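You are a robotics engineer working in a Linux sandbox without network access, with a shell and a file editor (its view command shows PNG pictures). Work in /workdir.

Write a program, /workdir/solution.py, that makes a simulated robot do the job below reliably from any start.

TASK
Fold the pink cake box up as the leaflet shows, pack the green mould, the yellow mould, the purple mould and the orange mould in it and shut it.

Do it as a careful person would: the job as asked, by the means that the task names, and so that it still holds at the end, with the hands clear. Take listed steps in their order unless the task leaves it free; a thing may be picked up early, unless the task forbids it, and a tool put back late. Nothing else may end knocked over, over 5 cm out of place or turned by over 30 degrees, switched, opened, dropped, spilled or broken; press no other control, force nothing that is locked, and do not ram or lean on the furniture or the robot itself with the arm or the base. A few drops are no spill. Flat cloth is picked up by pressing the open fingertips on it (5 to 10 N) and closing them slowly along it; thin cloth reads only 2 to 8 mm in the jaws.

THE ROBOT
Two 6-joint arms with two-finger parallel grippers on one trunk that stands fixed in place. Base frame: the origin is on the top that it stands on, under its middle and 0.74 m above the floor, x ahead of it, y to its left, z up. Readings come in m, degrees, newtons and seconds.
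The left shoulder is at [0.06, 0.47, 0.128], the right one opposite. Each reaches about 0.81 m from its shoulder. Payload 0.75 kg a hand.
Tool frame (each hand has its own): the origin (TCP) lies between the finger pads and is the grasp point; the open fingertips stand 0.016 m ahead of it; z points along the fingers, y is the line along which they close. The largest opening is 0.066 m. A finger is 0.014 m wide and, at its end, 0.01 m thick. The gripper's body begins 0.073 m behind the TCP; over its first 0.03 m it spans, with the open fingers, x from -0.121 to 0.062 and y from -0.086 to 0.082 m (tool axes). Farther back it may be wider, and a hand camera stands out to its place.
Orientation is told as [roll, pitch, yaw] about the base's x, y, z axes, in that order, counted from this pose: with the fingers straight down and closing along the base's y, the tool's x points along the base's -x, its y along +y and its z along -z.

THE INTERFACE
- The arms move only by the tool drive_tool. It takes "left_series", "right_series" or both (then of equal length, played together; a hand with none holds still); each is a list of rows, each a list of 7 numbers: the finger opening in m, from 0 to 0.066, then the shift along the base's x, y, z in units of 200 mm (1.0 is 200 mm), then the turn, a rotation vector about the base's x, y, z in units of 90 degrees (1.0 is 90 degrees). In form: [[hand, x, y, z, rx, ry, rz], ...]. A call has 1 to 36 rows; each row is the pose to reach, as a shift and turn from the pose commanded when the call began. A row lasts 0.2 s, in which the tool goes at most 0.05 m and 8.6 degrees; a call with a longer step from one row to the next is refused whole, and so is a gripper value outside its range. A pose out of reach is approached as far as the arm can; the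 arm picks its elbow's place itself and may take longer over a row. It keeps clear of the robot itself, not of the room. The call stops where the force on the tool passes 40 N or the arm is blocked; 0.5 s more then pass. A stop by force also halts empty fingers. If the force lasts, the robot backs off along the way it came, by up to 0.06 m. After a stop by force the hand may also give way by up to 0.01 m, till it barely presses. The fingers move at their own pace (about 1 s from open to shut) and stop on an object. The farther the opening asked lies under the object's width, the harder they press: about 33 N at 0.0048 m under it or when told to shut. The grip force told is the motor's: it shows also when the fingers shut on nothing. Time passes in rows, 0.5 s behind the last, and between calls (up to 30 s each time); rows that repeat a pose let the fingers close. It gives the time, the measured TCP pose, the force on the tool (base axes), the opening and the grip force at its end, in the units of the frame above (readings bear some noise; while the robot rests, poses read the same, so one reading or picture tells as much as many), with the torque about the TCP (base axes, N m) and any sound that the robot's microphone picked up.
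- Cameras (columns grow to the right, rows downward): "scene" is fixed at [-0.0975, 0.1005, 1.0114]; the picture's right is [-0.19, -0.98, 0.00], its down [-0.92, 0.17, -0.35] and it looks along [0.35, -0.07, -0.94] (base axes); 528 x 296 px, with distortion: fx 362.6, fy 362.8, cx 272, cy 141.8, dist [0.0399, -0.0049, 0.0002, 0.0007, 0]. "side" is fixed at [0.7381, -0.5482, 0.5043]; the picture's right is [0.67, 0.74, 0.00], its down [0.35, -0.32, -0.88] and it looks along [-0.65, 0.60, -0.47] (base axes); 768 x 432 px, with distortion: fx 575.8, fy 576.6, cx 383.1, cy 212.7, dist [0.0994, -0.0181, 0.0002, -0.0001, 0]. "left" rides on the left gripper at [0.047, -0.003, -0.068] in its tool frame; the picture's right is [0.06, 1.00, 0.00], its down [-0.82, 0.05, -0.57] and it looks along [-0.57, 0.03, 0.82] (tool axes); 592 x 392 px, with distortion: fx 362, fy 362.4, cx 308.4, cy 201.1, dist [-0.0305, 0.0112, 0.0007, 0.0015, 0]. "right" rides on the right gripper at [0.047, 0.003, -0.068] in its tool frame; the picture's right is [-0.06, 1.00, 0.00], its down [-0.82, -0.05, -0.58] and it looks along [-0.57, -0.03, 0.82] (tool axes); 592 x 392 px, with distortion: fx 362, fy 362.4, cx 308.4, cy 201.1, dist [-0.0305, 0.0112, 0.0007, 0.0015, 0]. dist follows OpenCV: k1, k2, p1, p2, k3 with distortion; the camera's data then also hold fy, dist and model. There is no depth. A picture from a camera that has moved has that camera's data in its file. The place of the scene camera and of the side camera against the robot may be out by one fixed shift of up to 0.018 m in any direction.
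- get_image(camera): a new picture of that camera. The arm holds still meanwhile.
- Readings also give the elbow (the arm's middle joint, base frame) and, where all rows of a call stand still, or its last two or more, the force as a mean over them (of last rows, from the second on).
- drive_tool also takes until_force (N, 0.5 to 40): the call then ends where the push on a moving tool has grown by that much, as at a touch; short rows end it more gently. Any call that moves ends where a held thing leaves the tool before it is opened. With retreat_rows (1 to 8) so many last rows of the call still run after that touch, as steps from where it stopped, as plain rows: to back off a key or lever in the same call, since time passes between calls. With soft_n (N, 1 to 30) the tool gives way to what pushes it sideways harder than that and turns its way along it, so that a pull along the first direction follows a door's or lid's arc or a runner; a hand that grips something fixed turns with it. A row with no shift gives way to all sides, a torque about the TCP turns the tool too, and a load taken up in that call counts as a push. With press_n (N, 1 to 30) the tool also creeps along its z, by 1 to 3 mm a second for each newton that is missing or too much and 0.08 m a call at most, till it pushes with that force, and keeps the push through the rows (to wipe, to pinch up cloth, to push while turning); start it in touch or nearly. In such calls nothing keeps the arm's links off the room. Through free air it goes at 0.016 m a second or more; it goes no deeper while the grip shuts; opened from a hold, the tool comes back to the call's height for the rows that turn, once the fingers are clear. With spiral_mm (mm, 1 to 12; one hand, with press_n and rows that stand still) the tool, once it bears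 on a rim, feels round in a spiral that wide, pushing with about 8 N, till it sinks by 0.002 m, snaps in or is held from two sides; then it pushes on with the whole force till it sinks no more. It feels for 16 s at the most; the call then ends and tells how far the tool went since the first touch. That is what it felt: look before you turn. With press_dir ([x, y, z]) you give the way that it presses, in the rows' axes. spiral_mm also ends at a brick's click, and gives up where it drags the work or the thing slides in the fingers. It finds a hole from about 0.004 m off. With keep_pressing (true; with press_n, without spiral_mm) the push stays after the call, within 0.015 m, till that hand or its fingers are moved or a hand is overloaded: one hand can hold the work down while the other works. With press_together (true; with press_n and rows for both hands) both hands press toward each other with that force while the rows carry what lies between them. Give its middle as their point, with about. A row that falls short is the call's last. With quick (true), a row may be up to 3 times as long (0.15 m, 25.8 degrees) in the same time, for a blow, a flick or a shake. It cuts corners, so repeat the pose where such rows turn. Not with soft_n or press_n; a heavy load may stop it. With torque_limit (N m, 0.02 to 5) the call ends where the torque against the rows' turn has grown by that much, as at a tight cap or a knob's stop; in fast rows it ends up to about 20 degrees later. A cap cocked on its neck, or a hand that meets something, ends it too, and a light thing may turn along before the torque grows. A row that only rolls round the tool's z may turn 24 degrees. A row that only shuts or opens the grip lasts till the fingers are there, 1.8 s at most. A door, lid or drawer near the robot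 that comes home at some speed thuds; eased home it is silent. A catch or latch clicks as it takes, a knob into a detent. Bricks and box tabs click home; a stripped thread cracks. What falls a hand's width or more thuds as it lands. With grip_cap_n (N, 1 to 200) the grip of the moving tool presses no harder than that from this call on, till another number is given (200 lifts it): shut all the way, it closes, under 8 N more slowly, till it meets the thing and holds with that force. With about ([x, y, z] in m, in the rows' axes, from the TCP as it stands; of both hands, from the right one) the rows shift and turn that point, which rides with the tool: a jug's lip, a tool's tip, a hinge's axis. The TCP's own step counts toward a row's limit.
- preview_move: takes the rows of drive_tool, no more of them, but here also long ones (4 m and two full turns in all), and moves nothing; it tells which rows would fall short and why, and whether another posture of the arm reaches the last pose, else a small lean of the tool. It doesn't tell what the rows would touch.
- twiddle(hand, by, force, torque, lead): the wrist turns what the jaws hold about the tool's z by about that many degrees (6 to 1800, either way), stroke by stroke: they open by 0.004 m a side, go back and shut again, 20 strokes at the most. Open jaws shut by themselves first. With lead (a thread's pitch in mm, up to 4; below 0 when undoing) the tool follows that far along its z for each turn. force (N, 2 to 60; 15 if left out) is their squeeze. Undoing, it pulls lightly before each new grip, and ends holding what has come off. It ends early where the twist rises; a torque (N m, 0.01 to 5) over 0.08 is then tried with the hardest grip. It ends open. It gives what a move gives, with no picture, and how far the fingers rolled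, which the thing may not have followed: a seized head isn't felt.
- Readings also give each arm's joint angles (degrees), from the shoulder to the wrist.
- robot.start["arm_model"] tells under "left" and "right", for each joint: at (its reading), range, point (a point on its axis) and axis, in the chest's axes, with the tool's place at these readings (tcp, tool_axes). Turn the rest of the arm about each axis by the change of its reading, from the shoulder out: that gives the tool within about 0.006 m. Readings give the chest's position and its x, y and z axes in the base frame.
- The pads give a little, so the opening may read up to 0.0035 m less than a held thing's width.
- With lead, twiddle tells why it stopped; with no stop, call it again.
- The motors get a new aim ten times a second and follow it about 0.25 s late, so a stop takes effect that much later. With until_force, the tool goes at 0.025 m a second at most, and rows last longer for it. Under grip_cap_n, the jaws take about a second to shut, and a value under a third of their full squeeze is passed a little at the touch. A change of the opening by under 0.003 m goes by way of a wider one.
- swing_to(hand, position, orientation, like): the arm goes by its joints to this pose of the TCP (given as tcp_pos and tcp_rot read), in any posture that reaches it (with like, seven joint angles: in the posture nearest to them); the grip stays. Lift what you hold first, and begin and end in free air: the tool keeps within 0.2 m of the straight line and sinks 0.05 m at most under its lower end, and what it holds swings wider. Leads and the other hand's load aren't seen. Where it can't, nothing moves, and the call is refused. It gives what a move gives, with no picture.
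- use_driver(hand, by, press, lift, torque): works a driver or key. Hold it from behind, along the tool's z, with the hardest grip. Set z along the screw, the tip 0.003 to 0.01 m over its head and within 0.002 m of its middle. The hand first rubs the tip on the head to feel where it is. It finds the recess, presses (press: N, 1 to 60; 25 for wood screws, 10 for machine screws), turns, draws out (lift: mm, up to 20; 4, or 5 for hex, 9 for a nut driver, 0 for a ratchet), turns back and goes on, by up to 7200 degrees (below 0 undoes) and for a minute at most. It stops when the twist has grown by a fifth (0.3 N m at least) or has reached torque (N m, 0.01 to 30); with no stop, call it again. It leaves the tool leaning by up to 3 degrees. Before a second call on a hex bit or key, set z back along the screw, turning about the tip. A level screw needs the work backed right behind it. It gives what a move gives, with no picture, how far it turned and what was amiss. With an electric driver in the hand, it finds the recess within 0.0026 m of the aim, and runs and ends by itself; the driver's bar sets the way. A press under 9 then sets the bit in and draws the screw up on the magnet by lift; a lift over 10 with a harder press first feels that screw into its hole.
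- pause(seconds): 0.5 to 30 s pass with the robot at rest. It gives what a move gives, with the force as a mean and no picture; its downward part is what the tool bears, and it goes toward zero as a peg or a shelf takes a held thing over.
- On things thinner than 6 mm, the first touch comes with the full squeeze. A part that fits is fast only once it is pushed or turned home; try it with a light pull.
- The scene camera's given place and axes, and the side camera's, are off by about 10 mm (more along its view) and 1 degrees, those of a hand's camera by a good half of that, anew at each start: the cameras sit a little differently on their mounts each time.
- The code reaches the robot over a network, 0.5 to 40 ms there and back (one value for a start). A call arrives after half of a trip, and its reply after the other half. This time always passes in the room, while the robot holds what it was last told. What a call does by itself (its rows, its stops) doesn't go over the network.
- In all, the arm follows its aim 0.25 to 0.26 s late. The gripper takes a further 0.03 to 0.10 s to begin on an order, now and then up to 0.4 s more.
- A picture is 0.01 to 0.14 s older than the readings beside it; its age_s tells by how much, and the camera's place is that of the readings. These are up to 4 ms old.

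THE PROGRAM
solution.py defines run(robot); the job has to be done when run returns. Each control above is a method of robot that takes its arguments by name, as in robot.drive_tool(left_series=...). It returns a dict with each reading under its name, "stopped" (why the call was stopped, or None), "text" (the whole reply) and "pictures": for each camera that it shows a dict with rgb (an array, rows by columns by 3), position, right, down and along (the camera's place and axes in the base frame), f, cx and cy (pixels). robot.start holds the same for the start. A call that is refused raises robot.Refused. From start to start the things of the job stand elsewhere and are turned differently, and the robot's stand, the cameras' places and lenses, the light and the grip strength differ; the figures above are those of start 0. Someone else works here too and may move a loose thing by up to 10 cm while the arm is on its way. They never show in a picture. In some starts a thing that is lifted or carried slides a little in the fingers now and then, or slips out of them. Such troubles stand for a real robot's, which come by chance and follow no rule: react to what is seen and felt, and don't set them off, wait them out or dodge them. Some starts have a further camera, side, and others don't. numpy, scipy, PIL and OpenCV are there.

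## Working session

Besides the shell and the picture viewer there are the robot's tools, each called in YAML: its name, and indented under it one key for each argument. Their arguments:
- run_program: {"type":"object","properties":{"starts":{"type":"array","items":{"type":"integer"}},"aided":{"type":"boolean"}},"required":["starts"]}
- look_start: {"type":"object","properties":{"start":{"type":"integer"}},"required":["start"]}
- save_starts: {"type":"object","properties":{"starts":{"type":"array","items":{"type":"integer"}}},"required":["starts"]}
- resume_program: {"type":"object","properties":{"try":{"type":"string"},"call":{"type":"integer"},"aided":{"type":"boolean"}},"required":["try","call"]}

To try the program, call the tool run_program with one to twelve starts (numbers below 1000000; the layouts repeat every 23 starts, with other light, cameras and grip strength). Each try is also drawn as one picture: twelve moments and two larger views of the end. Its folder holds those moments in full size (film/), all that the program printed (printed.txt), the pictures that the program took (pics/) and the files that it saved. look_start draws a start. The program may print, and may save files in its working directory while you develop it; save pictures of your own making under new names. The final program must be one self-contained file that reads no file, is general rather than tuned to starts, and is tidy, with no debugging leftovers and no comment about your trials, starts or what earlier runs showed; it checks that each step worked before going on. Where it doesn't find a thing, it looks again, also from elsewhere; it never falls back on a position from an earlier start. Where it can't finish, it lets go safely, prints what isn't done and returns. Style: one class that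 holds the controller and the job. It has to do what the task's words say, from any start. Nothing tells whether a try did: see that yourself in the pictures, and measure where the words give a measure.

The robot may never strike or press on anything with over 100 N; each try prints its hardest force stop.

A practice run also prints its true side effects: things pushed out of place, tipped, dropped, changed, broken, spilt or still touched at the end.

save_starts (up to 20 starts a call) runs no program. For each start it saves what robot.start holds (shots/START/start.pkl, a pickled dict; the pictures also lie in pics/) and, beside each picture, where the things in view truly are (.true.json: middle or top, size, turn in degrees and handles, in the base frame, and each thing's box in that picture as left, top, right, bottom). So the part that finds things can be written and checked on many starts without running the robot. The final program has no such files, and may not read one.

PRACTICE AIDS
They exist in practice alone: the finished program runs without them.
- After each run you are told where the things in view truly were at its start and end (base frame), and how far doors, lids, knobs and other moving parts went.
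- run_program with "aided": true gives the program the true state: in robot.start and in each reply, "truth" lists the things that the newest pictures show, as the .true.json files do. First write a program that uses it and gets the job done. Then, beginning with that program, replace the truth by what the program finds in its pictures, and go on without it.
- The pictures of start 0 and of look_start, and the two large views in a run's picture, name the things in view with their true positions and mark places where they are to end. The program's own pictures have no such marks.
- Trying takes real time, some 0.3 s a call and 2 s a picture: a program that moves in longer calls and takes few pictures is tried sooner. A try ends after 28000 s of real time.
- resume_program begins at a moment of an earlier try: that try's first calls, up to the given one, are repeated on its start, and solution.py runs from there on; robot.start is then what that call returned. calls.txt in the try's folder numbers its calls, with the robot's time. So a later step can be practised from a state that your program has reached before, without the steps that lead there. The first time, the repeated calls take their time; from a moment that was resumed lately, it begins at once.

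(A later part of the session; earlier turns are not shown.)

```bash
cd /workdir/src; cat d_job.py
```

```text
    def get_bearings(self):
        """Find the blank, the moulds and the table's edge, and calibrate arms and cameras on the blank."""
        for hand in (RIGHT, LEFT):
            self.park(hand)
        for _ in range(3):
            scene = self.photograph('scene')
            if not self.find_blank(scene):
                self.est['x'] = np.nan
                above = ((h, self.viewpoint(h, 200 * X, 60 * SIDE[h], 20, 420, 0)) for h in SIDE)
                if not any(map(self.find_blank, starmap(self.view_from, above))):
                    continue
            self.edge = self.find_edge([scene])
            self.note_moulds(scene)
            views = self.survey(RIGHT) + self.survey(LEFT)
            later = self.photograph('scene')
            unmoved = abs(later.vote - scene.vote)[self.outline(scene, self.placed())].mean() < .06
            if unmoved and self.calibrate(later, views):
                self.edge = self.find_edge([later] + views)
                self.note_moulds(later)
                self.board = list(self.moulds.values())
                self.seen = dict(self.est)
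                return
        raise RuntimeError('the blank was not found')

    def measure(self, views, loose):
        """Fit pose and angles, starting from the best mix of what was last seen and what is expected."""
        expected = {name: self.est[name] for name in FOLDS if self.est[name] != self.seen[name]}
        pose, mixes = dict(x=12, y=12, yaw=4), []
        self.search(views, pose, 2)
        for share in np.linspace(0, 1, 9):
            self.est.update({name: a + share * (self.seen[name] - a) for name, a in expected.items()})
            mixes.append((self.overlap(views) - 6 * share, {name: self.est[name] for name in expected}))
        self.est.update(max(mixes, key=lambda mix: mix[0])[1])
        flat_wings = [name for name in ('wing+', 'wing-') if self.est[name] < 45]
        limp = ['back', *flat_wings] if self.est['back'] else []
        loose = dict.fromkeys(limp, 6) | dict.fromkeys(expected, 8) | loose
        self.search(views, pose | loose, 4)
        creased = {name: 1.5 for name in FOLDS if self.est[name]}
        priors = self.priors(pose | creased | dict.fromkeys(loose, 4))
        for view in views:
            priors |= self.wobble(view.name, *((.1, .5) if view.camera in SIDE else (.04, .5)))
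        self.refine(views, priors)
        fitting = sum((abs(self.misfit(view)) < 1.5).sum() for view in views)
        return fitting / max(60, sum(view.expected for view in views))

    def assume(self, angles, spread):
        """Take these panels to stand at about these angles, whatever was seen of them before."""
        self.est.update(angles)
        self.seen.update(angles)
        self.disturbed = dict.fromkeys(angles, spread)

    def recognise(self, views):
        """Measure the box in these views. If it fits badly, it may have been bent, moved or turned."""
        expected, best = dict(self.est), (.5, None)
        bent = {name: 12 for name in FOLDS if self.est[name]} | self.disturbed
        here, *beside = sorted(product((0, -70, 70), repeat=2), key=norm)
        for loose, shift in [(self.disturbed, here), (bent, here), (bent, None),
                             *product([self.disturbed], beside)]:
            if shift:
                self.est.update(x=expected['x'] + shift[0], y=expected['y'] + shift[1])
            else:
                self.seek(views[-1])
            self.search(views, dict(x=30, y=30, yaw=10), 2)
            support = self.measure(views, loose) if self.overlap(views) > 0 else 0
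            if support > best[0] + .03:
                best = support, dict(self.est)
            self.est.update(expected)
            if best[0] > (.6 if loose is bent else .72):
                break
        if best[1]:
            self.est.update(best[1])
            self.seen, self.disturbed = best[1], {}
        return bool(best[1])

    def look(self, *hands, lean=42, flaps=()):
        """Measure the box again, with the scene camera and these hands' cameras or the free one."""
        for azimuths in ((50, 70, 30, 90), (90, 20, 70, 110), (20, 50, 0)):
            views = []
            for hand in hands or [OTHER[self.holder]]:
                k, middle = SIDE[hand], self.on_box(-15, 0, 25 + 45 * sin(self.est['back']))

                def plan(azimuth, distance, roll):
                    return [self.viewpoint(hand, middle, k * azimuth, lean, distance, k * (azimuth + roll))]

                choices = product(azimuths, (340, 400), (180, 135, 225, 90, 270))
                views.append(self.view_from(hand, *self.choose(hand, plan, choices, margin=15, room=50)))
            views.append(self.photograph('scene'))
            if self.recognise(views):
                for name in flaps:
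                    self.trace(views, name)
                    self.seen[name] = self.est[name]
                for view in views[::-1]:
                    self.note_moulds(view)
                return
        raise RuntimeError('the box was not recognised')

    # ---- Holding the box

    def across(self, x, y, heading, side=1):
        """A maker of way points in the upright plane through (x, y) of the box, across a crease.

        It takes the distance out and up, the pitch of the line along which the jaws close, and the
        opening. With `face` -1 or 1 the place is that of the inner or outer finger's pad.
        """
        origin, out = self.on_box(x, y, 0), self.turned(turn(Z, heading) @ X)

        def way(r, z, pitch, gap=0, face=0, lean=0, press=0):
            pitched = turn(np.cross(out, Z), pitch)
            return Way(origin + r * out + z * Z - pitched @ out * face * gap / 2,
                       pitched @ turn(out, lean) @ frame(-Z, side * out), gap, -press * Z)

        return way

    def fingertip(self, x, y, z, azimuth, lean, roll=0):
        """Shut fingers that touch the point (x, y, z) of the box from above."""
        rise = (7 * abs(cos(roll)) + 10 * abs(sin(roll))) * sin(lean)
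        return [Way(self.on_box(x, y, z + rise), self.turned(tilt(azimuth, lean, roll)))]

    def press_down(self, hand, choices, force, height=14, **options):
        """Press on the box with a fingertip, in the first of these ways that has room."""
        way, = self.choose(hand, self.fingertip, choices, **options)
        self.travel(hand, moved(way, height * Z))
        self.move(hand, way, pressing(way, force), speed=40)

    def tangent(self, name, x, y, axes, angles):
        """Shut fingers that touch the outer face of a panel at its point (x, y)."""
        point, panel = self.on_panel(name, x, y, 0, angles)
        local = SHUT_FINGERS @ axes.T @ panel + (x, y, 0)
        within = (local @ SLABS[name].normals[2:].T - SLABS[name].offsets[2:]).max(1) < 1
        return Way(point - panel[:, 2] * local[within, 2].max(), axes)

    def check_grip(self, hand, thickness, what):
        if self.opening(hand) < thickness:
            raise RuntimeError(f'{what} is not in the {hand} hand')

    def pinch_wall(self, hand, ways, force):
        """Take a wall between the fingers and press the box down on the table by it."""
        above, astride = ways[:2]
        self.travel(hand, above)
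        self.move(hand, astride)
        self.move(hand, astride._replace(gap=0))
        self.move(hand, pressing(astride._replace(gap=0), force), rest=1)
        self.check_grip(hand, 1, 'the wall')
        self.holder, self.trail[hand] = hand, []

    def grab_front(self, hand, y, force=8, sides=(-1, 1), then=lambda way: []):
        """Hold the front wall at y from its middle, with room for the way points that `then` gives."""
        k = SIDE[hand]

        def plan(side, more):
            at = partial(self.across(54.1, k * (y + more / 2), 0, side * k), lean=-k * (20 + more))
            return [at(*radial(75, 89), 30), at(*radial(38, 89), 30), *then(at(*radial(38, 89)))]

        self.pinch_wall(hand, self.choose(hand, plan, product(sides, (0, 10, 18)),
                                          touch=side_wall(1)[1:] + side_wall(-1)[1:]), force)
        self.est['front'] = 89

    def grab_side(self, hand):
        k = SIDE[hand]

        def plan(side, lean, x):
            way = self.across(x, 104.8 * k, 90 * k, side * k)(*radial(42, 90), 34, lean=lean * k)
            return [backed(way, 36), way]

        touch = side_wall(k) + ['front ear' + SIGN[k], 'back ear' + SIGN[k]]
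        choices = (1, 25, 12), (1, 32, 14), (1, 25, 20), (-1, 32, 14)
        self.pinch_wall(hand, self.choose(hand, plan, choices, touch=touch), 10)

    def let_go(self):
        if self.holder:
            hand, self.holder = self.holder, None
            self.lift(hand, 0)
            self.withdraw(hand, 45, 30)
            self.park(hand)

    def by_edge(self, *spots):
        """The box's y and yaw for this table, from those for a narrow, a middling and a deep one."""
        return [np.interp(self.edge, (260, 310, 355), values) for values in zip(*spots)]

    def offer_lid(self, k):
        """Hold the box by one side so that the other hand can reach the lid from its side."""
        spots = {1: ((-55, -10), (-40, -8), (-30, 0)), -1: ((45, 8), (30, 0), (20, 0))}
        self.steady(HAND[-k], 'side', *self.by_edge(*spots[k]))

    def spot(self, y, yaw=0):
        """The place for the box near y: clear of the moulds' board, and far from the trunk."""
        start, placed = self.on_box(0, 0, 0), self.placed()
        place = np.array([min(270, self.edge - 62 - 60 * sin(abs(yaw))), y, 0.])
        for _ in range(8 if self.board else 0):
            board = start + (self.board - place) @ turn(Z, yaw - self.est['yaw'])
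            if min(to_panel(board, name, *at) for name, at in placed.items()) < 45:
                place[1] -= 5
        return place

    def slide(self, y, yaw=0):
        """Slide the held box along the table, if it is not there yet."""
        way, start = self.aim(self.holder), self.on_box(0, 0, 0)
        place, angle = self.spot(y, yaw), yaw - self.est['yaw']
        if norm(place - start) < 15 and abs(angle) < 5:
            return False
        turns = [(start + u * (place - start), turn(Z, u * angle)) for u in np.linspace(0, 1, 5)]
        ways = [Way(centre + t @ (way.tip - start), t @ way.axes, 0, -2 * Z) for centre, t in turns]
        self.move(self.holder, *ways, ways[-1]._replace(push=way.push))
        self.trail[self.holder] = []
        self.est.update(zip(POSE, (*place[:2], yaw)))
        self.check_grip(self.holder, 1, 'the wall')
        return True

    def steady(self, hand, grip, y, yaw=0):
        """Have a hand hold the box at y: by the front wall, `grip` from its middle, or by the side."""
        fresh = (self.holder, self.grip) != (hand, grip) or self.opening(hand) < 1
        if fresh:
            self.let_go()
            if grip == 'side':
                self.grab_side(hand)
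            else:
                self.grab_front(hand, grip)
            self.grip = grip
        if self.slide(y, yaw) or fresh:
            self.look()

    def stand(self, hand, grip, y):
        """Have the box stand free and straight at y."""
        if self.holder or norm(self.spot(y) - self.on_box(0, 0, 0)) > 40 or abs(self.est['yaw']) > 10:
            self.steady(hand, grip, y)
            self.let_go()
            self.look(LEFT, lean=33)

    # ---- Front and back wall

    def drag(self, place, yaw, force=6):
        """Press a fingertip of each hand on the flat blank and slide it."""
        start, first, ways = self.on_box(0, 0, 0), self.est['yaw'], {}

        def plan(k, point, lean):
            tip, axes = (point[0], k * point[1], 3 + 10 * sin(lean)), tilt(90 * k, lean, 90 * k)
            return [Way(start + u * (place - start) + turn(Z, a) @ tip, turn(Z, a / 2) @ axes)
                    for u, a in line((0, first), (1, yaw), 7)]

        def pull(ways):
            pulling = [b._replace(push=force * (.3 * unit(b.tip - a.tip) - Z)) for a, b in pairwise(ways)]
            return [*pulling, ways[-1], moved(ways[-1], 20 * Z)]

        for hand in (RIGHT, LEFT):
            choices = product([SIDE[hand]], ((-15, 130), (25, 115), (-30, 95)), (15, 5, 25))
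            ways[hand] = self.choose(hand, plan, choices, alone=True)
            self.travel(hand, moved(ways[hand][0], 15 * Z))
        self.move_both({h: [w[0], pressing(w[0], force)] for h, w in ways.items()}, 40)
        self.move_both({h: pull(w) for h, w in ways.items()}, 50)
        self.est.update(zip(POSE, (*place[:2], yaw)))

    def to_edge(self, slack=1):
        """Lay the blank so that its front wall overhangs the table and its lid is clear of the trunk."""
        y, yaw = self.by_edge((-165, 20), (-152, 19), (-145, 5))
        place = np.array([self.edge - 12 - (turn(Z, yaw) @ (54.1, -25, 0))[0], y, 0])
        for _ in range(4):
            miss = np.subtract(self.pose(), (*place[:2], yaw))
            if (abs(miss) < slack * np.array([10, 13, 5])).all():
                return
            self.drag(place, yaw)
            self.look(LEFT, RIGHT)
        raise RuntimeError('the blank does not slide to the edge')

    @staticmethod
    def scoop(at, length, angle, gap, depth, lean):
        """The outer finger under the free end of a flap that stands at this angle."""
        finger = max(angle, 42)
        r = length * cos(angle) + 1.5 * sin(angle) - depth * cos(finger)
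        z = 1.5 + length * sin(angle) - 1.5 * cos(angle) - depth * sin(finger)
        return at(r, z, finger - 90, gap, 1, lean)

    def fold_front(self):
        """Scoop the overhanging front wall up, pinch it and overbend it so that it rests upright."""
        self.to_edge()
        at = self.across(54.1, -25, 0, -1)

        def plan(lean, pinch):
            reach = (74, 14, -30), (66, -22, -35), (44, -22, -48)
            sweep = (0, 66), (16, 60), (32, 50), (42, 34), (pinch - 6, 20), (pinch, 12)
            ways = [at(r, z, pitch, OPEN, 1, lean) for r, z, pitch in reach]
            ways += [self.scoop(at, 56.5, a, gap, 20, lean * min(1, (pinch - a) / 30)) for a, gap in sweep]
            overbend = [at(*radial(40, a), press=3) for a in span(pinch, 149, 10)]
            return [*ways, at(*radial(40, pinch)), *overbend]

        choices = (0, 54), (15, 60), (25, 66), (35, 70)
        ways = self.choose(RIGHT, plan, choices, slice(10), touch=PANELS, alone=True)
        self.park(LEFT)
        self.travel(RIGHT, ways[0])
        self.press_down(LEFT, [(38, 45, 3, 110, lean) for lean in (30, 38, 45)], 16)
        self.move(RIGHT, *ways[1:9], speed=55)
        self.move(RIGHT, ways[9], rest=2)
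        self.est['front'] = 60
        self.check_grip(RIGHT, 1, 'the front wall')
        self.lift(LEFT, 15)
        self.park(LEFT)
        self.move(RIGHT, *ways[10:])
        self.wait(12)
        self.move(RIGHT, *[at(*radial(40, a), press=2) for a in span(149, 90, 10)])
        self.withdraw(RIGHT, 40, 30)
        self.est.update({'front': 88, 'front ear+': -12, 'front ear-': -12})
< truncated lines 301-451 >
...= partial(self.across(x, 108.2 * k, 90 * k, k), lean=lean * k)

            def inside(heading, top, pitch, spare=0, press=0):
                r, z = self.on_flap(90, top, heading - 90 - top, np.interp(heading, (220, 255), (46, 43)))
                width = 1.5 + spare - r
                gap = max(width / cos(pitch), width * cos(pitch) + (58 - z) * sin(pitch))
                return at(r, z, pitch, min(64, gap), -1, press=press)

            approach = (outside, 85), (outside, 52), (outside - 30, 39), (4, 36)
            roll = ((165, 65, -32, 3), (190, 90, -16, 3, 1), (205, 100, -5, 3, 2), (220, 100, 3, 2, 2),
                    (235, 100, 6, 0, 2), (245, 85, 10), (255, 72, 11), (270, 70, 11))
            return [*[at(r, z, -45, 64, 1) for r, z in approach], *starmap(inside, roll)]

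        ways = self.choose(hand, plan, ((4, 12), (6, 16), (8, 20)), touch=names, margin=10, room=8, skip=3)
        self.clicks = 0
        self.travel(hand, ways[0])
        self.move(hand, *ways[1:5], speed=60)
        self.move(hand, *ways[5:9], speed=40)
        self.wait(8)
        self.move(hand, *ways[9:11], speed=30)
        self.move(hand, ways[11]._replace(gap=0), rest=3)
        eased = pressing(ways[11]._replace(gap=self.opening(hand) - 3), 10)
        self.move(hand, eased, rest=1)
        for more in (0, 3.1, 6.2):
            self.move(hand, *[eased._replace(gap=eased.gap + more + x) for x in span(0, 3.1, .4)])
        self.withdraw(hand, 65, 40)
        self.est.update(zip(names, (90, 80, 100)))
        self.look()
        if self.side_stands(k):
            on_top = [(4, 104.8 * k, 60.5, k * a, 12, 180 - k * a) for a in (0, 45, 90)]
            self.press_down(hand, on_top, 14, 20, touch=names)
            self.wait(.6)
            self.lift(hand, 30)
            self.look()
            if self.clicks and self.side_stands(k):
                self.latched.add(k)

    def side_stands(self, k):
        return self.est['outer' + SIGN[k]] > 80 and sum(self.est[name] for name in side_wall(k)) > 250

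    # ---- Moulds

    def locate(self, colour):
        """Fix a mould's place from two close views; without it, search beside the box from higher up."""
        for distance in (190, 300, 400):
            self.note_moulds(self.photograph('scene'))
            if self.is_packed(colour):
                return self.moulds[colour]
            beside = np.mean(self.board or [self.on_box(-100, 200, 0)], 0)
            guess = self.moulds.get(colour, beside) + 19 * Z
            sights = []
            for azimuths in ((-90, -60, -120, -30, 150), (30, 0, 60, 90)):
                def plan(more, azimuth, roll):
                    return [self.viewpoint(LEFT, guess, azimuth, 22, distance + more, roll)]

                choices = product((0, 100), azimuths, (180, 135, 225, 90, 270))
                view = self.view_from(LEFT, *self.choose(LEFT, plan, choices, margin=15, room=35))
                sights.append(self.sight(view, colour))
                self.note_moulds(view)
            if all(sights):
                planes = [(np.eye(3) - np.outer(ray, ray), eye) for eye, ray in sights]
                point = np.linalg.solve(sum(p for p, _ in planes), sum(p @ eye for p, eye in planes))
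                if max(norm(p @ (point - eye)) for p, eye in planes) < 4 and 8 < point[2] < 45:
                    self.moulds[colour] = np.r_[point[:2], np.clip(point[2] - 18.2, 0, 12)]
                    return self.moulds[colour]
        raise RuntimeError(f'the {colour} mould was not found')

    def is_packed(self, colour):
        x, y, _ = self.in_box(self.moulds.get(colour, 999 * X))
        return abs(x) < 45 and abs(y) < 95

    def pack(self, colour):
        """Pinch a mould by its rim and stand it in its place in the row."""
        self.stand(RIGHT, 50, 20)
        foot = self.locate(colour)
        if self.is_packed(colour):
            return
        goal = max((self.on_box(-14, y, 4.5) for y in (-66, -22, 22, 66)),
                   key=lambda place: min(30, *[norm(place - other) for other in self.moulds.values()]))

        def rim(centre, azimuth, sway):
            heading = turn(Z, azimuth)
            return Way(centre + heading @ (17.5, 0, 7 + 6 * sin(sway)),
                       heading @ turn(X, -sway) @ tilt(0, 21, 90))

        def put(sway):
            way = rim(goal, self.est['yaw'], sway)
            descent = (20, 0, 80), (8, 0, 36), (3, 0, 15), (0, 0, 0)
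            return [moved(way, self.turned(shift)) for shift in descent]

        sway = max((0, 10, 20, 28),
                   key=lambda sway: min(1, self.rate(LEFT, put(sway), 14, 1, touch=('base', *COLOURS))))

        def get(azimuth):
            way = rim(foot, azimuth, sway)._replace(gap=18)
            return [moved(way, turn(Z, azimuth) @ (8, 0, 45)), way]

        azimuths = product((0, -30, 30, -60, 60, -90, 90))
        above, astride = self.choose(LEFT, get, azimuths, touch=[colour], skip=3)
        down = put(sway)
        self.travel(LEFT, above, rest=2)
        sight = self.sight(self.photograph(LEFT), colour)
        if not sight or norm(np.cross(foot + 18 * Z - sight[0], sight[1])) > 7:
            raise RuntimeError(f'the {colour} mould is no longer where it was')
        self.move(LEFT, astride, speed=60)
        self.move(LEFT, astride._replace(gap=0))
        self.check_grip(LEFT, 1.5, f'the {colour} mould')
        del self.moulds[colour]
        ring = [foot + (22 * cos(a), 22 * sin(a), z) for a in range(0, 360, 45) for z in (0, 21)]
        self.load[LEFT] = (ring - astride.tip) @ astride.axes
        self.lift(LEFT, 80)
        self.check_grip(LEFT, 1.5, f'the {colour} mould')
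        self.travel(LEFT, down[0])
        self.check_grip(LEFT, 1.5, f'the {colour} mould')
        self.move(LEFT, *down[1:], speed=60)
        self.load[LEFT] = np.zeros((0, 3))
        self.move(LEFT, down[-1]._replace(gap=9))
        self.move(LEFT, *[way._replace(gap=9) for way in down[-2::-1]])
        self.look(LEFT, lean=25)

    # ---- Lid

    def fold_tuck(self, top=120):
        """Pinch the tuck flap from the side and overbend it."""
        self.offer_lid(1)
        first, rest = self.est['tuck'], .62 * top
        inward = [first, *span(first, top, 12)]

        def plan(slant, side):
            def pinch(angle, gap=0):
                point, axes = self.on_panel('tuck', -251, 78, 1.5, {'tuck': angle})
                return Way(point, axes @ frame((sin(slant), -cos(slant), 0), side * Z), gap)

            return [backed(pinch(first, 44), 40), pinch(first, 44), *map(pinch, inward),
                    *map(pinch, span(top, rest, 15)), pinch(rest, 26), backed(pinch(rest, 26), 45)]

        ways = self.choose(LEFT, plan, product((20, 30, 10), (1, -1)), touch=['tuck'])
        self.travel(LEFT, ways[0])
        self.move(LEFT, ways[1])
        self.move(LEFT, ways[2])
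        self.check_grip(LEFT, 1, 'the tuck flap')
        self.move(LEFT, *ways[3:len(inward) + 2])
        self.wait(10)
        self.move(LEFT, *ways[len(inward) + 2:])
        self.est['tuck'] = 70
        self.look(flaps=['tuck'])

    def fold_wing(self, k, top=158):
        """Sweep a wing in with one finger, then squeeze it against the lid."""
        hand, name, squeezed = HAND[k], 'wing' + SIGN[k], 46 * sin(top) + 3
        self.offer_lid(k)

        def plan(slant, side):
            def at(ahead, out, gap=44):
                point, axes = self.on_panel('lid', -167, k * (97 + out), 1.5 + ahead - gap / 2)
                return Way(point, axes @ frame((cos(slant), -k * sin(slant), 0), side * k * Z), gap)

            sweep = (-26, 75), (-26, 37), (-12, 37), (5, 35), (18, 26), (26, 14), (31, 2), (32, -11)
            return [*starmap(at, sweep), at(32, -40, 40), at(squeezed - 1.5, -40, squeezed),
                    at(56, -40, 64), at(56, 30, 64)]

        ways = self.choose(hand, plan, product((75, 70, 62), (1, -1)), touch=(name, 'lid'), room=8)
        self.travel(hand, ways[0])
        self.move(hand, *ways[1:9], speed=60)
        self.move(hand, ways[9])
        self.wait(10)
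        self.move(hand, *ways[10:])
        self.est[name] = 93
        self.look(flaps=[name])

    def prop(self, wall, x, y, tilts):
        """Stand the right fingers by a wall's point (x, y), so that the box cannot slide that way."""
        out = self.turned(PANELS[wall].out)

        def plan(*angles):
            way = self.tangent(wall, x, y, self.turned(tilt(*angles)), {})
            return [backed(moved(way, 8 * out), 35), moved(way, 2 * out)]

        ways = self.choose(RIGHT, plan, tilts, touch=(wall, 'lid'))
        self.travel(RIGHT, ways[0])
        self.move(RIGHT, ways[1], speed=50)

    def shut(self):
        """With the fingers astride the tuck flap's crease, steer the flap in and press the lid down."""
        upright = self.est['lid'] < 25
        if upright:
            self.stand(LEFT, 'side', *self.by_edge([45], [30], [20]))
            self.prop('front', 84, -35, ((-45, 56, 135), (-45, 52, 135)))
        else:
            self.prop('back', -72, 10, ((-135, 35, 180), (-135, 25, 180), (-120, 15, 180)))
        start, tuck = self.est['lid'] + self.est['back'] - 91.4, self.est['tuck']
        if upright:
            stages = [(start, tuck, 24, 16, 0), (start, tuck + 10, 24, 18, 3)]
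        else:
            lifted = min(start, 43)
            stages = [(start, tuck + 6, 41, 33, 0), ((start + lifted) / 2, 96, 43, 33, 0),
                      (lifted, 126, 43, 36, 0)]
        stages += [stage for stage in SHUTTING if stage[0] > stages[-1][0]]

        def plan(y, side):
            def astride(lid, tuck, on_tuck, on_lid, press):
                angles = dict(back=91.4, lid=lid, tuck=tuck)
                a, b = (self.on_panel(name, x, y, 0, angles)[0]
                        for name, x in (('tuck', -215 - on_tuck), ('lid', on_lid - 215)))
                return Way((a + b) / 2, frame(np.cross(self.turned(Y), a - b), side * (a - b)), norm(a - b),
                           -press * Z)

            def on_top(lid, press):
                point = self.on_panel('lid', -178, y, 0, dict(back=91.4, lid=lid))[0]
                return Way(point + self.turned(33 * X), self.turned(frame(-Z, side * X)), OPEN, -press * Z)

            ways = [on_top(start, 0)] if start > 68 else [*starmap(astride, stages), on_top(83, 5)]
            return [moved(backed(ways[0], 15), 25 * Z), *ways, on_top(89, 6)]

        ways = self.choose(LEFT, plan, product((30, 50), (1, -1)), touch=('lid', 'tuck'))
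        self.travel(LEFT, ways[0])
        try:
            self.move(LEFT, *ways[1:], speed=45)
            self.wait(12)
        finally:
            opened = moved(self.aim(LEFT), 0)._replace(gap=OPEN)
            self.move(LEFT, opened, backed(opened, 90), speed=30)
            self.trail[LEFT] = []
        self.withdraw(RIGHT, 50, 0)
        self.est.update(back=90, lid=90, tuck=90)
        self.look(LEFT, RIGHT, lean=68)

    # ---- The job

    def steps(self):
        """The steps of the job, in the order of the leaflet."""
        est = self.est

        def folded(name, angle, unless='', beyond=np.inf):
            """A fold counts as done above an angle, and once the panel that hides it is folded."""
            return [name], lambda: est[name] > angle or est.get(unless, 0) > beyond

        def packed(colour):
            return self.is_packed(colour) or est['tuck'] > 40

        yield 'the blank found', [], lambda: bool(self.seen), self.get_bearings
        yield 'the front wall folded', *folded('front', 70, 'back', 55), self.fold_front
        yield 'the back wall folded', *folded('back', 55), self.fold_back
        for k, wall in product((-1, 1), ('back', 'front')):
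            name = f'{wall} ear{SIGN[k]}'
            yield (f'the {name} folded', *folded(name, 65, 'outer' + SIGN[k], 25),
                   partial(self.fold_ear, wall, k))
        for k in (1, -1):
            yield (f'the side flap{SIGN[k]} raised', *folded('outer' + SIGN[k], 25),
                   partial(self.raise_side, k))
        for k in (-1, 1):
            yield (f'the side wall{SIGN[k]} locked', side_wall(k), partial(self.latched.__contains__, k),
                   partial(self.roll_side, k))
        for colour in COLOURS:
            yield f'the {colour} mould packed', [], partial(packed, colour), partial(self.pack, colour)
        yield 'the tuck flap folded', *folded('tuck', 55, 'lid', 25), self.fold_tuck
        for k in (1, -1):
            name = 'wing' + SIGN[k]
            yield f'the {name} folded', *folded(name, 86, 'lid', 25), partial(self.fold_wing, k)
        yield 'the lid shut', ['lid', 'tuck'], lambda: est['back'] + est['lid'] > 175, self.shut

    def attempt(self, what, action, *arguments):
        """Do something, and tell whether it went without trouble."""
        try:
            action(*arguments)
            return True
        except (RuntimeError, ValueError, self.robot.Refused) as trouble:
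            print(f'Trouble with {what}: {trouble}')
            return False

    def leave(self, hand):
        """Free the fingers of whatever they hold or are near."""
        way = self.aim(hand)
        self.load[hand] = np.zeros((0, 3))
        if self.clearance(hand, self.joints[hand], way.gap) < 15 or 1 < self.opening(hand) < 14:
            self.move(hand, backed(way._replace(gap=max(16, way.gap)), 3))
            self.withdraw(hand, 45, max(24, way.gap))

    def release(self):
        """Draw the working hand back the way it came, then the other, and park them open."""
        hands = sorted(SIDE, key=lambda h: (h == self.holder, h != self.active))
        self.holder = None
        for hand in hands:
            self.attempt('drawing back', self.retrace, hand)
            any(self.attempt('letting go', self.leave, hand) for _ in range(3))
        for hand in hands:
            any(self.attempt('parking', self.park, hand) for _ in range(3))

    def take(self, step):
        """Do a step. After trouble, let go and find out how things stand."""
        if not self.attempt(f'getting {step.aim}', step.do):
            self.release()
            if self.seen:
                self.disturbed = dict.fromkeys(step.panels, 25)
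                flaps = [name for name in step.panels if 'ear' in name or 'wing' in name]
                self.look(LEFT, RIGHT, flaps=flaps)

    def work(self):
        """Take the first step that is not done, until none is left or one has failed four times."""
        steps, tries = [Step(*step) for step in self.steps()], Counter()
        while left := [step for step in steps if not step.done()]:
            tries[left[0].aim] += 1
            if tries[left[0].aim] > 4 or not self.attempt('going on', self.take, left[0]):
                break
        self.release()
        undone = ', '.join(step.aim for step in left)
        print(f'Not done: {undone}.' if undone else 'The box is packed and shut.')


def run(robot):
    Packer(robot).work()
```

```bash
cd /workdir; ls; ls -d */ | head -20; ls -dt runs/* 2>/dev/null | head -14; sed -n 296,455p src/d_job.py
```

```text
dev
pics
runs
shots
solution.py
src
start0
tmp
dev/
pics/
runs/
shots/
src/
start0/
tmp/
runs/079_start246
runs/079_start232
runs/079_start242
runs/079_start234
runs/079_start59
runs/079_start251
runs/079_start239
runs/079_start247
runs/079_start56
runs/079_start237
runs/079_start245
runs/079_start230
runs/078_start112
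runs/078_start111
        self.move(RIGHT, *ways[10:])
        self.wait(12)
        self.move(RIGHT, *[at(*radial(40, a), press=2) for a in span(149, 90, 10)])
        self.withdraw(RIGHT, 40, 30)
        self.est.update({'front': 88, 'front ear+': -12, 'front ear-': -12})
        self.look(LEFT, RIGHT)

    def fold_back(self, top=150):
        """Tip the blank to get a finger under the lid's end, then lay the lid over the base and back."""
        def sweep(y, length, axes):
            def pinch(angle):
                lag = angle - 30 * max(0, angle - 110) / (top - 110)
                out, up = np.dot((161, length), cos([angle, lag])), np.dot((161, length), sin([angle, lag]))
                return Way(self.on_box(-54.1 - out, y, 1.5 + up), turn(self.turned(Y), lag - 50) @ axes)

            return [pinch(a) for a in (50, 65, 80, 95, 110, 120, 130, 138, 145, top)]

        def plan(first, last):
            at, rise = self.across(-54.1, -20, 180), ((18, 66), (26, 56), (35, 40), (42, 26), (50, 14))
            lean = partial(np.interp, xp=(18, 50), fp=(first, last))
            return [*[at(r, 26, -48, OPEN, 1, first) for r in (219, 183)],
                    *[self.scoop(at, 211, a, gap, 28, lean(a)) for a, gap in rise],
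                    *sweep(-20, 22, at(0, 0, -40, lean=last).axes)]

        def tipped(way):
            return swung(way, self.on_box(0, 229, 0), self.turned(X), -24)

        self.to_edge(1.6)
        ways = self.choose(RIGHT, plan, product((-20, -32, -10), (-20, -30, -40)), touch=PANELS, alone=True)
        self.travel(RIGHT, ways[0])
        self.grab_front(LEFT, 50, 2, (1,), tipped)
        level = self.aim(LEFT)
        self.move(LEFT, *tipped(level))
        self.check_grip(LEFT, 1, 'the front wall')
        self.move(RIGHT, ways[1], speed=60)
        self.move(LEFT, tipped(level)[0], level)
        self.withdraw(LEFT, 40, 30)
        self.holder = None
        self.press_down(LEFT, [(10, 150, 3, 90, lean) for lean in (35, 28)], 15, 30)
        self.move(RIGHT, *ways[2:7])
        self.move(RIGHT, ways[7], rest=2)
        self.assume({'back': 34, 'lid': 12, 'tuck': 3}, 8)
        self.check_grip(RIGHT, 1, 'the lid')
        self.measure([self.photograph(camera) for camera in (LEFT, 'scene')], self.disturbed)
        x, y, z = self.in_box(self.tool(RIGHT, self.true_joints(RIGHT))[0])
        ways = sweep(y, np.clip(np.hypot(x + 54.1, z) - 163, 10, 50), ways[7].axes)
        self.move(RIGHT, *ways[1:], speed=120)
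        self.est.update(back=138, lid=15, tuck=-32)
        self.lift(LEFT, 15)
        self.press_down(LEFT, [(-8, 60, 22, 90, lean) for lean in (20, 30, 12)], 12, 40,
                        touch=('lid', 'back', 'wing+'))
        self.wait(12)
        self.lift(LEFT, 40)
        self.park(LEFT)
        self.move(RIGHT, *ways[-2:2:-1], speed=150)
        self.withdraw(RIGHT, 45, 30)
        self.assume({'back': 91, 'lid': 1, 'tuck': -12, 'back ear+': -27, 'back ear-': -27}, 12)
        self.look(LEFT, RIGHT)

    def straighten_back(self, k, angle=88.5):
        """Push the back wall upright, with a finger behind the lid's wing."""
        hand, wing = HAND[k], 'wing' + SIGN[k]

        def plan(lean):
            axes = self.turned(tilt(90 * k, lean))
            ways = [self.tangent(wing, -184, k * 122, axes, {'back': a})
                    for a in (min(self.est['back'], angle) - 7, angle, angle - 6)]
            return [backed(ways[0], 40), *ways, backed(ways[-1], 40)]

        ways = self.choose(hand, plan, ((20,), (28,), (35,)), touch=(wing, 'lid', 'tuck'))
        self.travel(hand, ways[0])
        self.move(hand, *ways[1:3], speed=50, rest=2)
        self.move(hand, *ways[3:])
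        self.est['back'] = angle
        self.look()

    # ---- Ears and side walls

    def fold_ear(self, wall, k):
        """Sweep an ear inward with the shut fingers and hold it overbent."""
        hand, name, front = HAND[k], f'{wall} ear{SIGN[k]}', wall == 'front'
        spots = {1: ((-90, -10), (-90, -8), (-90, -4)), -1: ((-38, 15), (-58, 9), (-66, 5))}
        self.steady(OTHER[hand], 72, *self.by_edge(*spots[k]))
        first = self.est[name] - 14
        inward, outward = [first, *span(first, 160, 13)], span(160, 66, 24)

        def plan(azimuths, leans, radii):
            ways = []
            for angle in (*inward, *outward):
                azimuth, lean, r = (np.interp(angle, (-40, 0, 50, 100, 150), np.resize(v, 5))
                                    for v in (azimuths, leans, radii))
                axes = self.turned(tilt(k * azimuth, lean, 180 - k * azimuth))
                ways.append(self.tangent(name, 83 if front else -83, k * (105 + r), axes, {name: angle}))
            return [moved(ways[0], self.turned((0 if front else -8, 0, 45))), *ways, backed(ways[-1], 45)]

        choices = [(0, 12, 34), (40, 16, 34), (55, 24, 34)] if front else [
            ((a, min(a - 12, 78), 50, 28, 5), (lean, max(lean - 3, 42), 42, 36, 34), (42, 42, 40, 36, 35))
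            for a, lean in ((84, 49), (88, 46), (90, 53), (78, 52), (98, 42), (108, 38))]
        ways = self.choose(hand, plan, choices, touch=[name], room=9, skip=3)
        self.travel(hand, ways[0])
        self.move(hand, *ways[1:len(inward) + 1], speed=70)
        self.wait(3)
        self.move(hand, *ways[len(inward) + 1:], speed=100)
        self.est[name] = 85
        self.look(flaps=[name])

    @staticmethod
    def on_flap(outer, top, inner, distance):
        """Out and up of a point on the inner wall's outer face, for these angles of the three creases."""
        headings = outer, outer + top, outer + top + inner, outer + top + inner - 90
        lengths = 56.1, 6.8, distance, 1.5
        return np.dot(lengths, cos(headings)), 1.5 + np.dot(lengths, sin(headings))

    def raise_side(self, k):
        """Tip the box so that a finger gets under a side flap, and bend the flap up."""
        hand, names = HAND[k], side_wall(k)
        holder = OTHER[hand]
        self.steady(holder, *((72, -90) if k > 0 else (50, 0)))

        def plan(x, lean):
            at = partial(self.across(x, 108.2 * k, 90 * k, k), lean=lean * k)

            def under(outer, top):
                r, z = self.on_flap(outer, top, top, np.interp(outer, (55, 90), (33, 28)))
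                pitch = np.clip(outer + 2 * top - 125, -46, -10)
                return at(r + 10 * cos(pitch), z + 10 * sin(pitch), pitch)

            return [at(135, 44, -48), at(86, 44, -48), *[under(a, .35 * a) for a in span(22, 90, 10)],
                    under(90, 45), at(20, 85, -10), at(65, 90, -10), at(70, 125, -10)]

        ways = self.choose(hand, plan, ((8, 12), (8, 20), (15, 12)), touch=names)
        self.travel(hand, ways[0])
        held = self.aim(holder)
        rest, angle = (110, 15) if self.est['outer' + SIGN[-k]] > 25 else (229, 12)
        up = [moved(held, 0), *swung(held, self.on_box(0, -k * rest, 0), self.turned(X), k * angle)]
        self.move(holder, *up)
        self.check_grip(holder, 1, 'the front wall')
        self.move(hand, ways[1])
        self.move(holder, *up[-2::-1], held._replace(push=1.5 * held.push))
        self.move(hand, *ways[2:-3], speed=60)
        self.move(hand, *ways[-3:], speed=120)
        self.move(holder, held)
        self.est.update(zip(names, (45, 31, 3)))
        self.look()

    def roll_side(self, k):
        """Stand the outer wall up, roll the inner wall over the ears and press its tabs home."""
        hand, names = HAND[k], side_wall(k)
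        self.steady(OTHER[hand], 50, -50 if k > 0 else 0)
        for _ in range(2):
            if self.est['back'] < 85:
                self.straighten_back(k)
        outside = 62 + max(40, self.on_flap(*[self.est[name] for name in names], 55)[0])

        def plan(x, lean):
            at = partial(self.across(x, 108.2 * k, 90 * k, k), lean=lean * k)

            def inside(heading, top, pitch, spare=0, press=0):
                r, z = self.on_flap(90, top, heading - 90 - top, np.interp(heading, (220, 255), (46, 43)))
                width = 1.5 + spare - r
```

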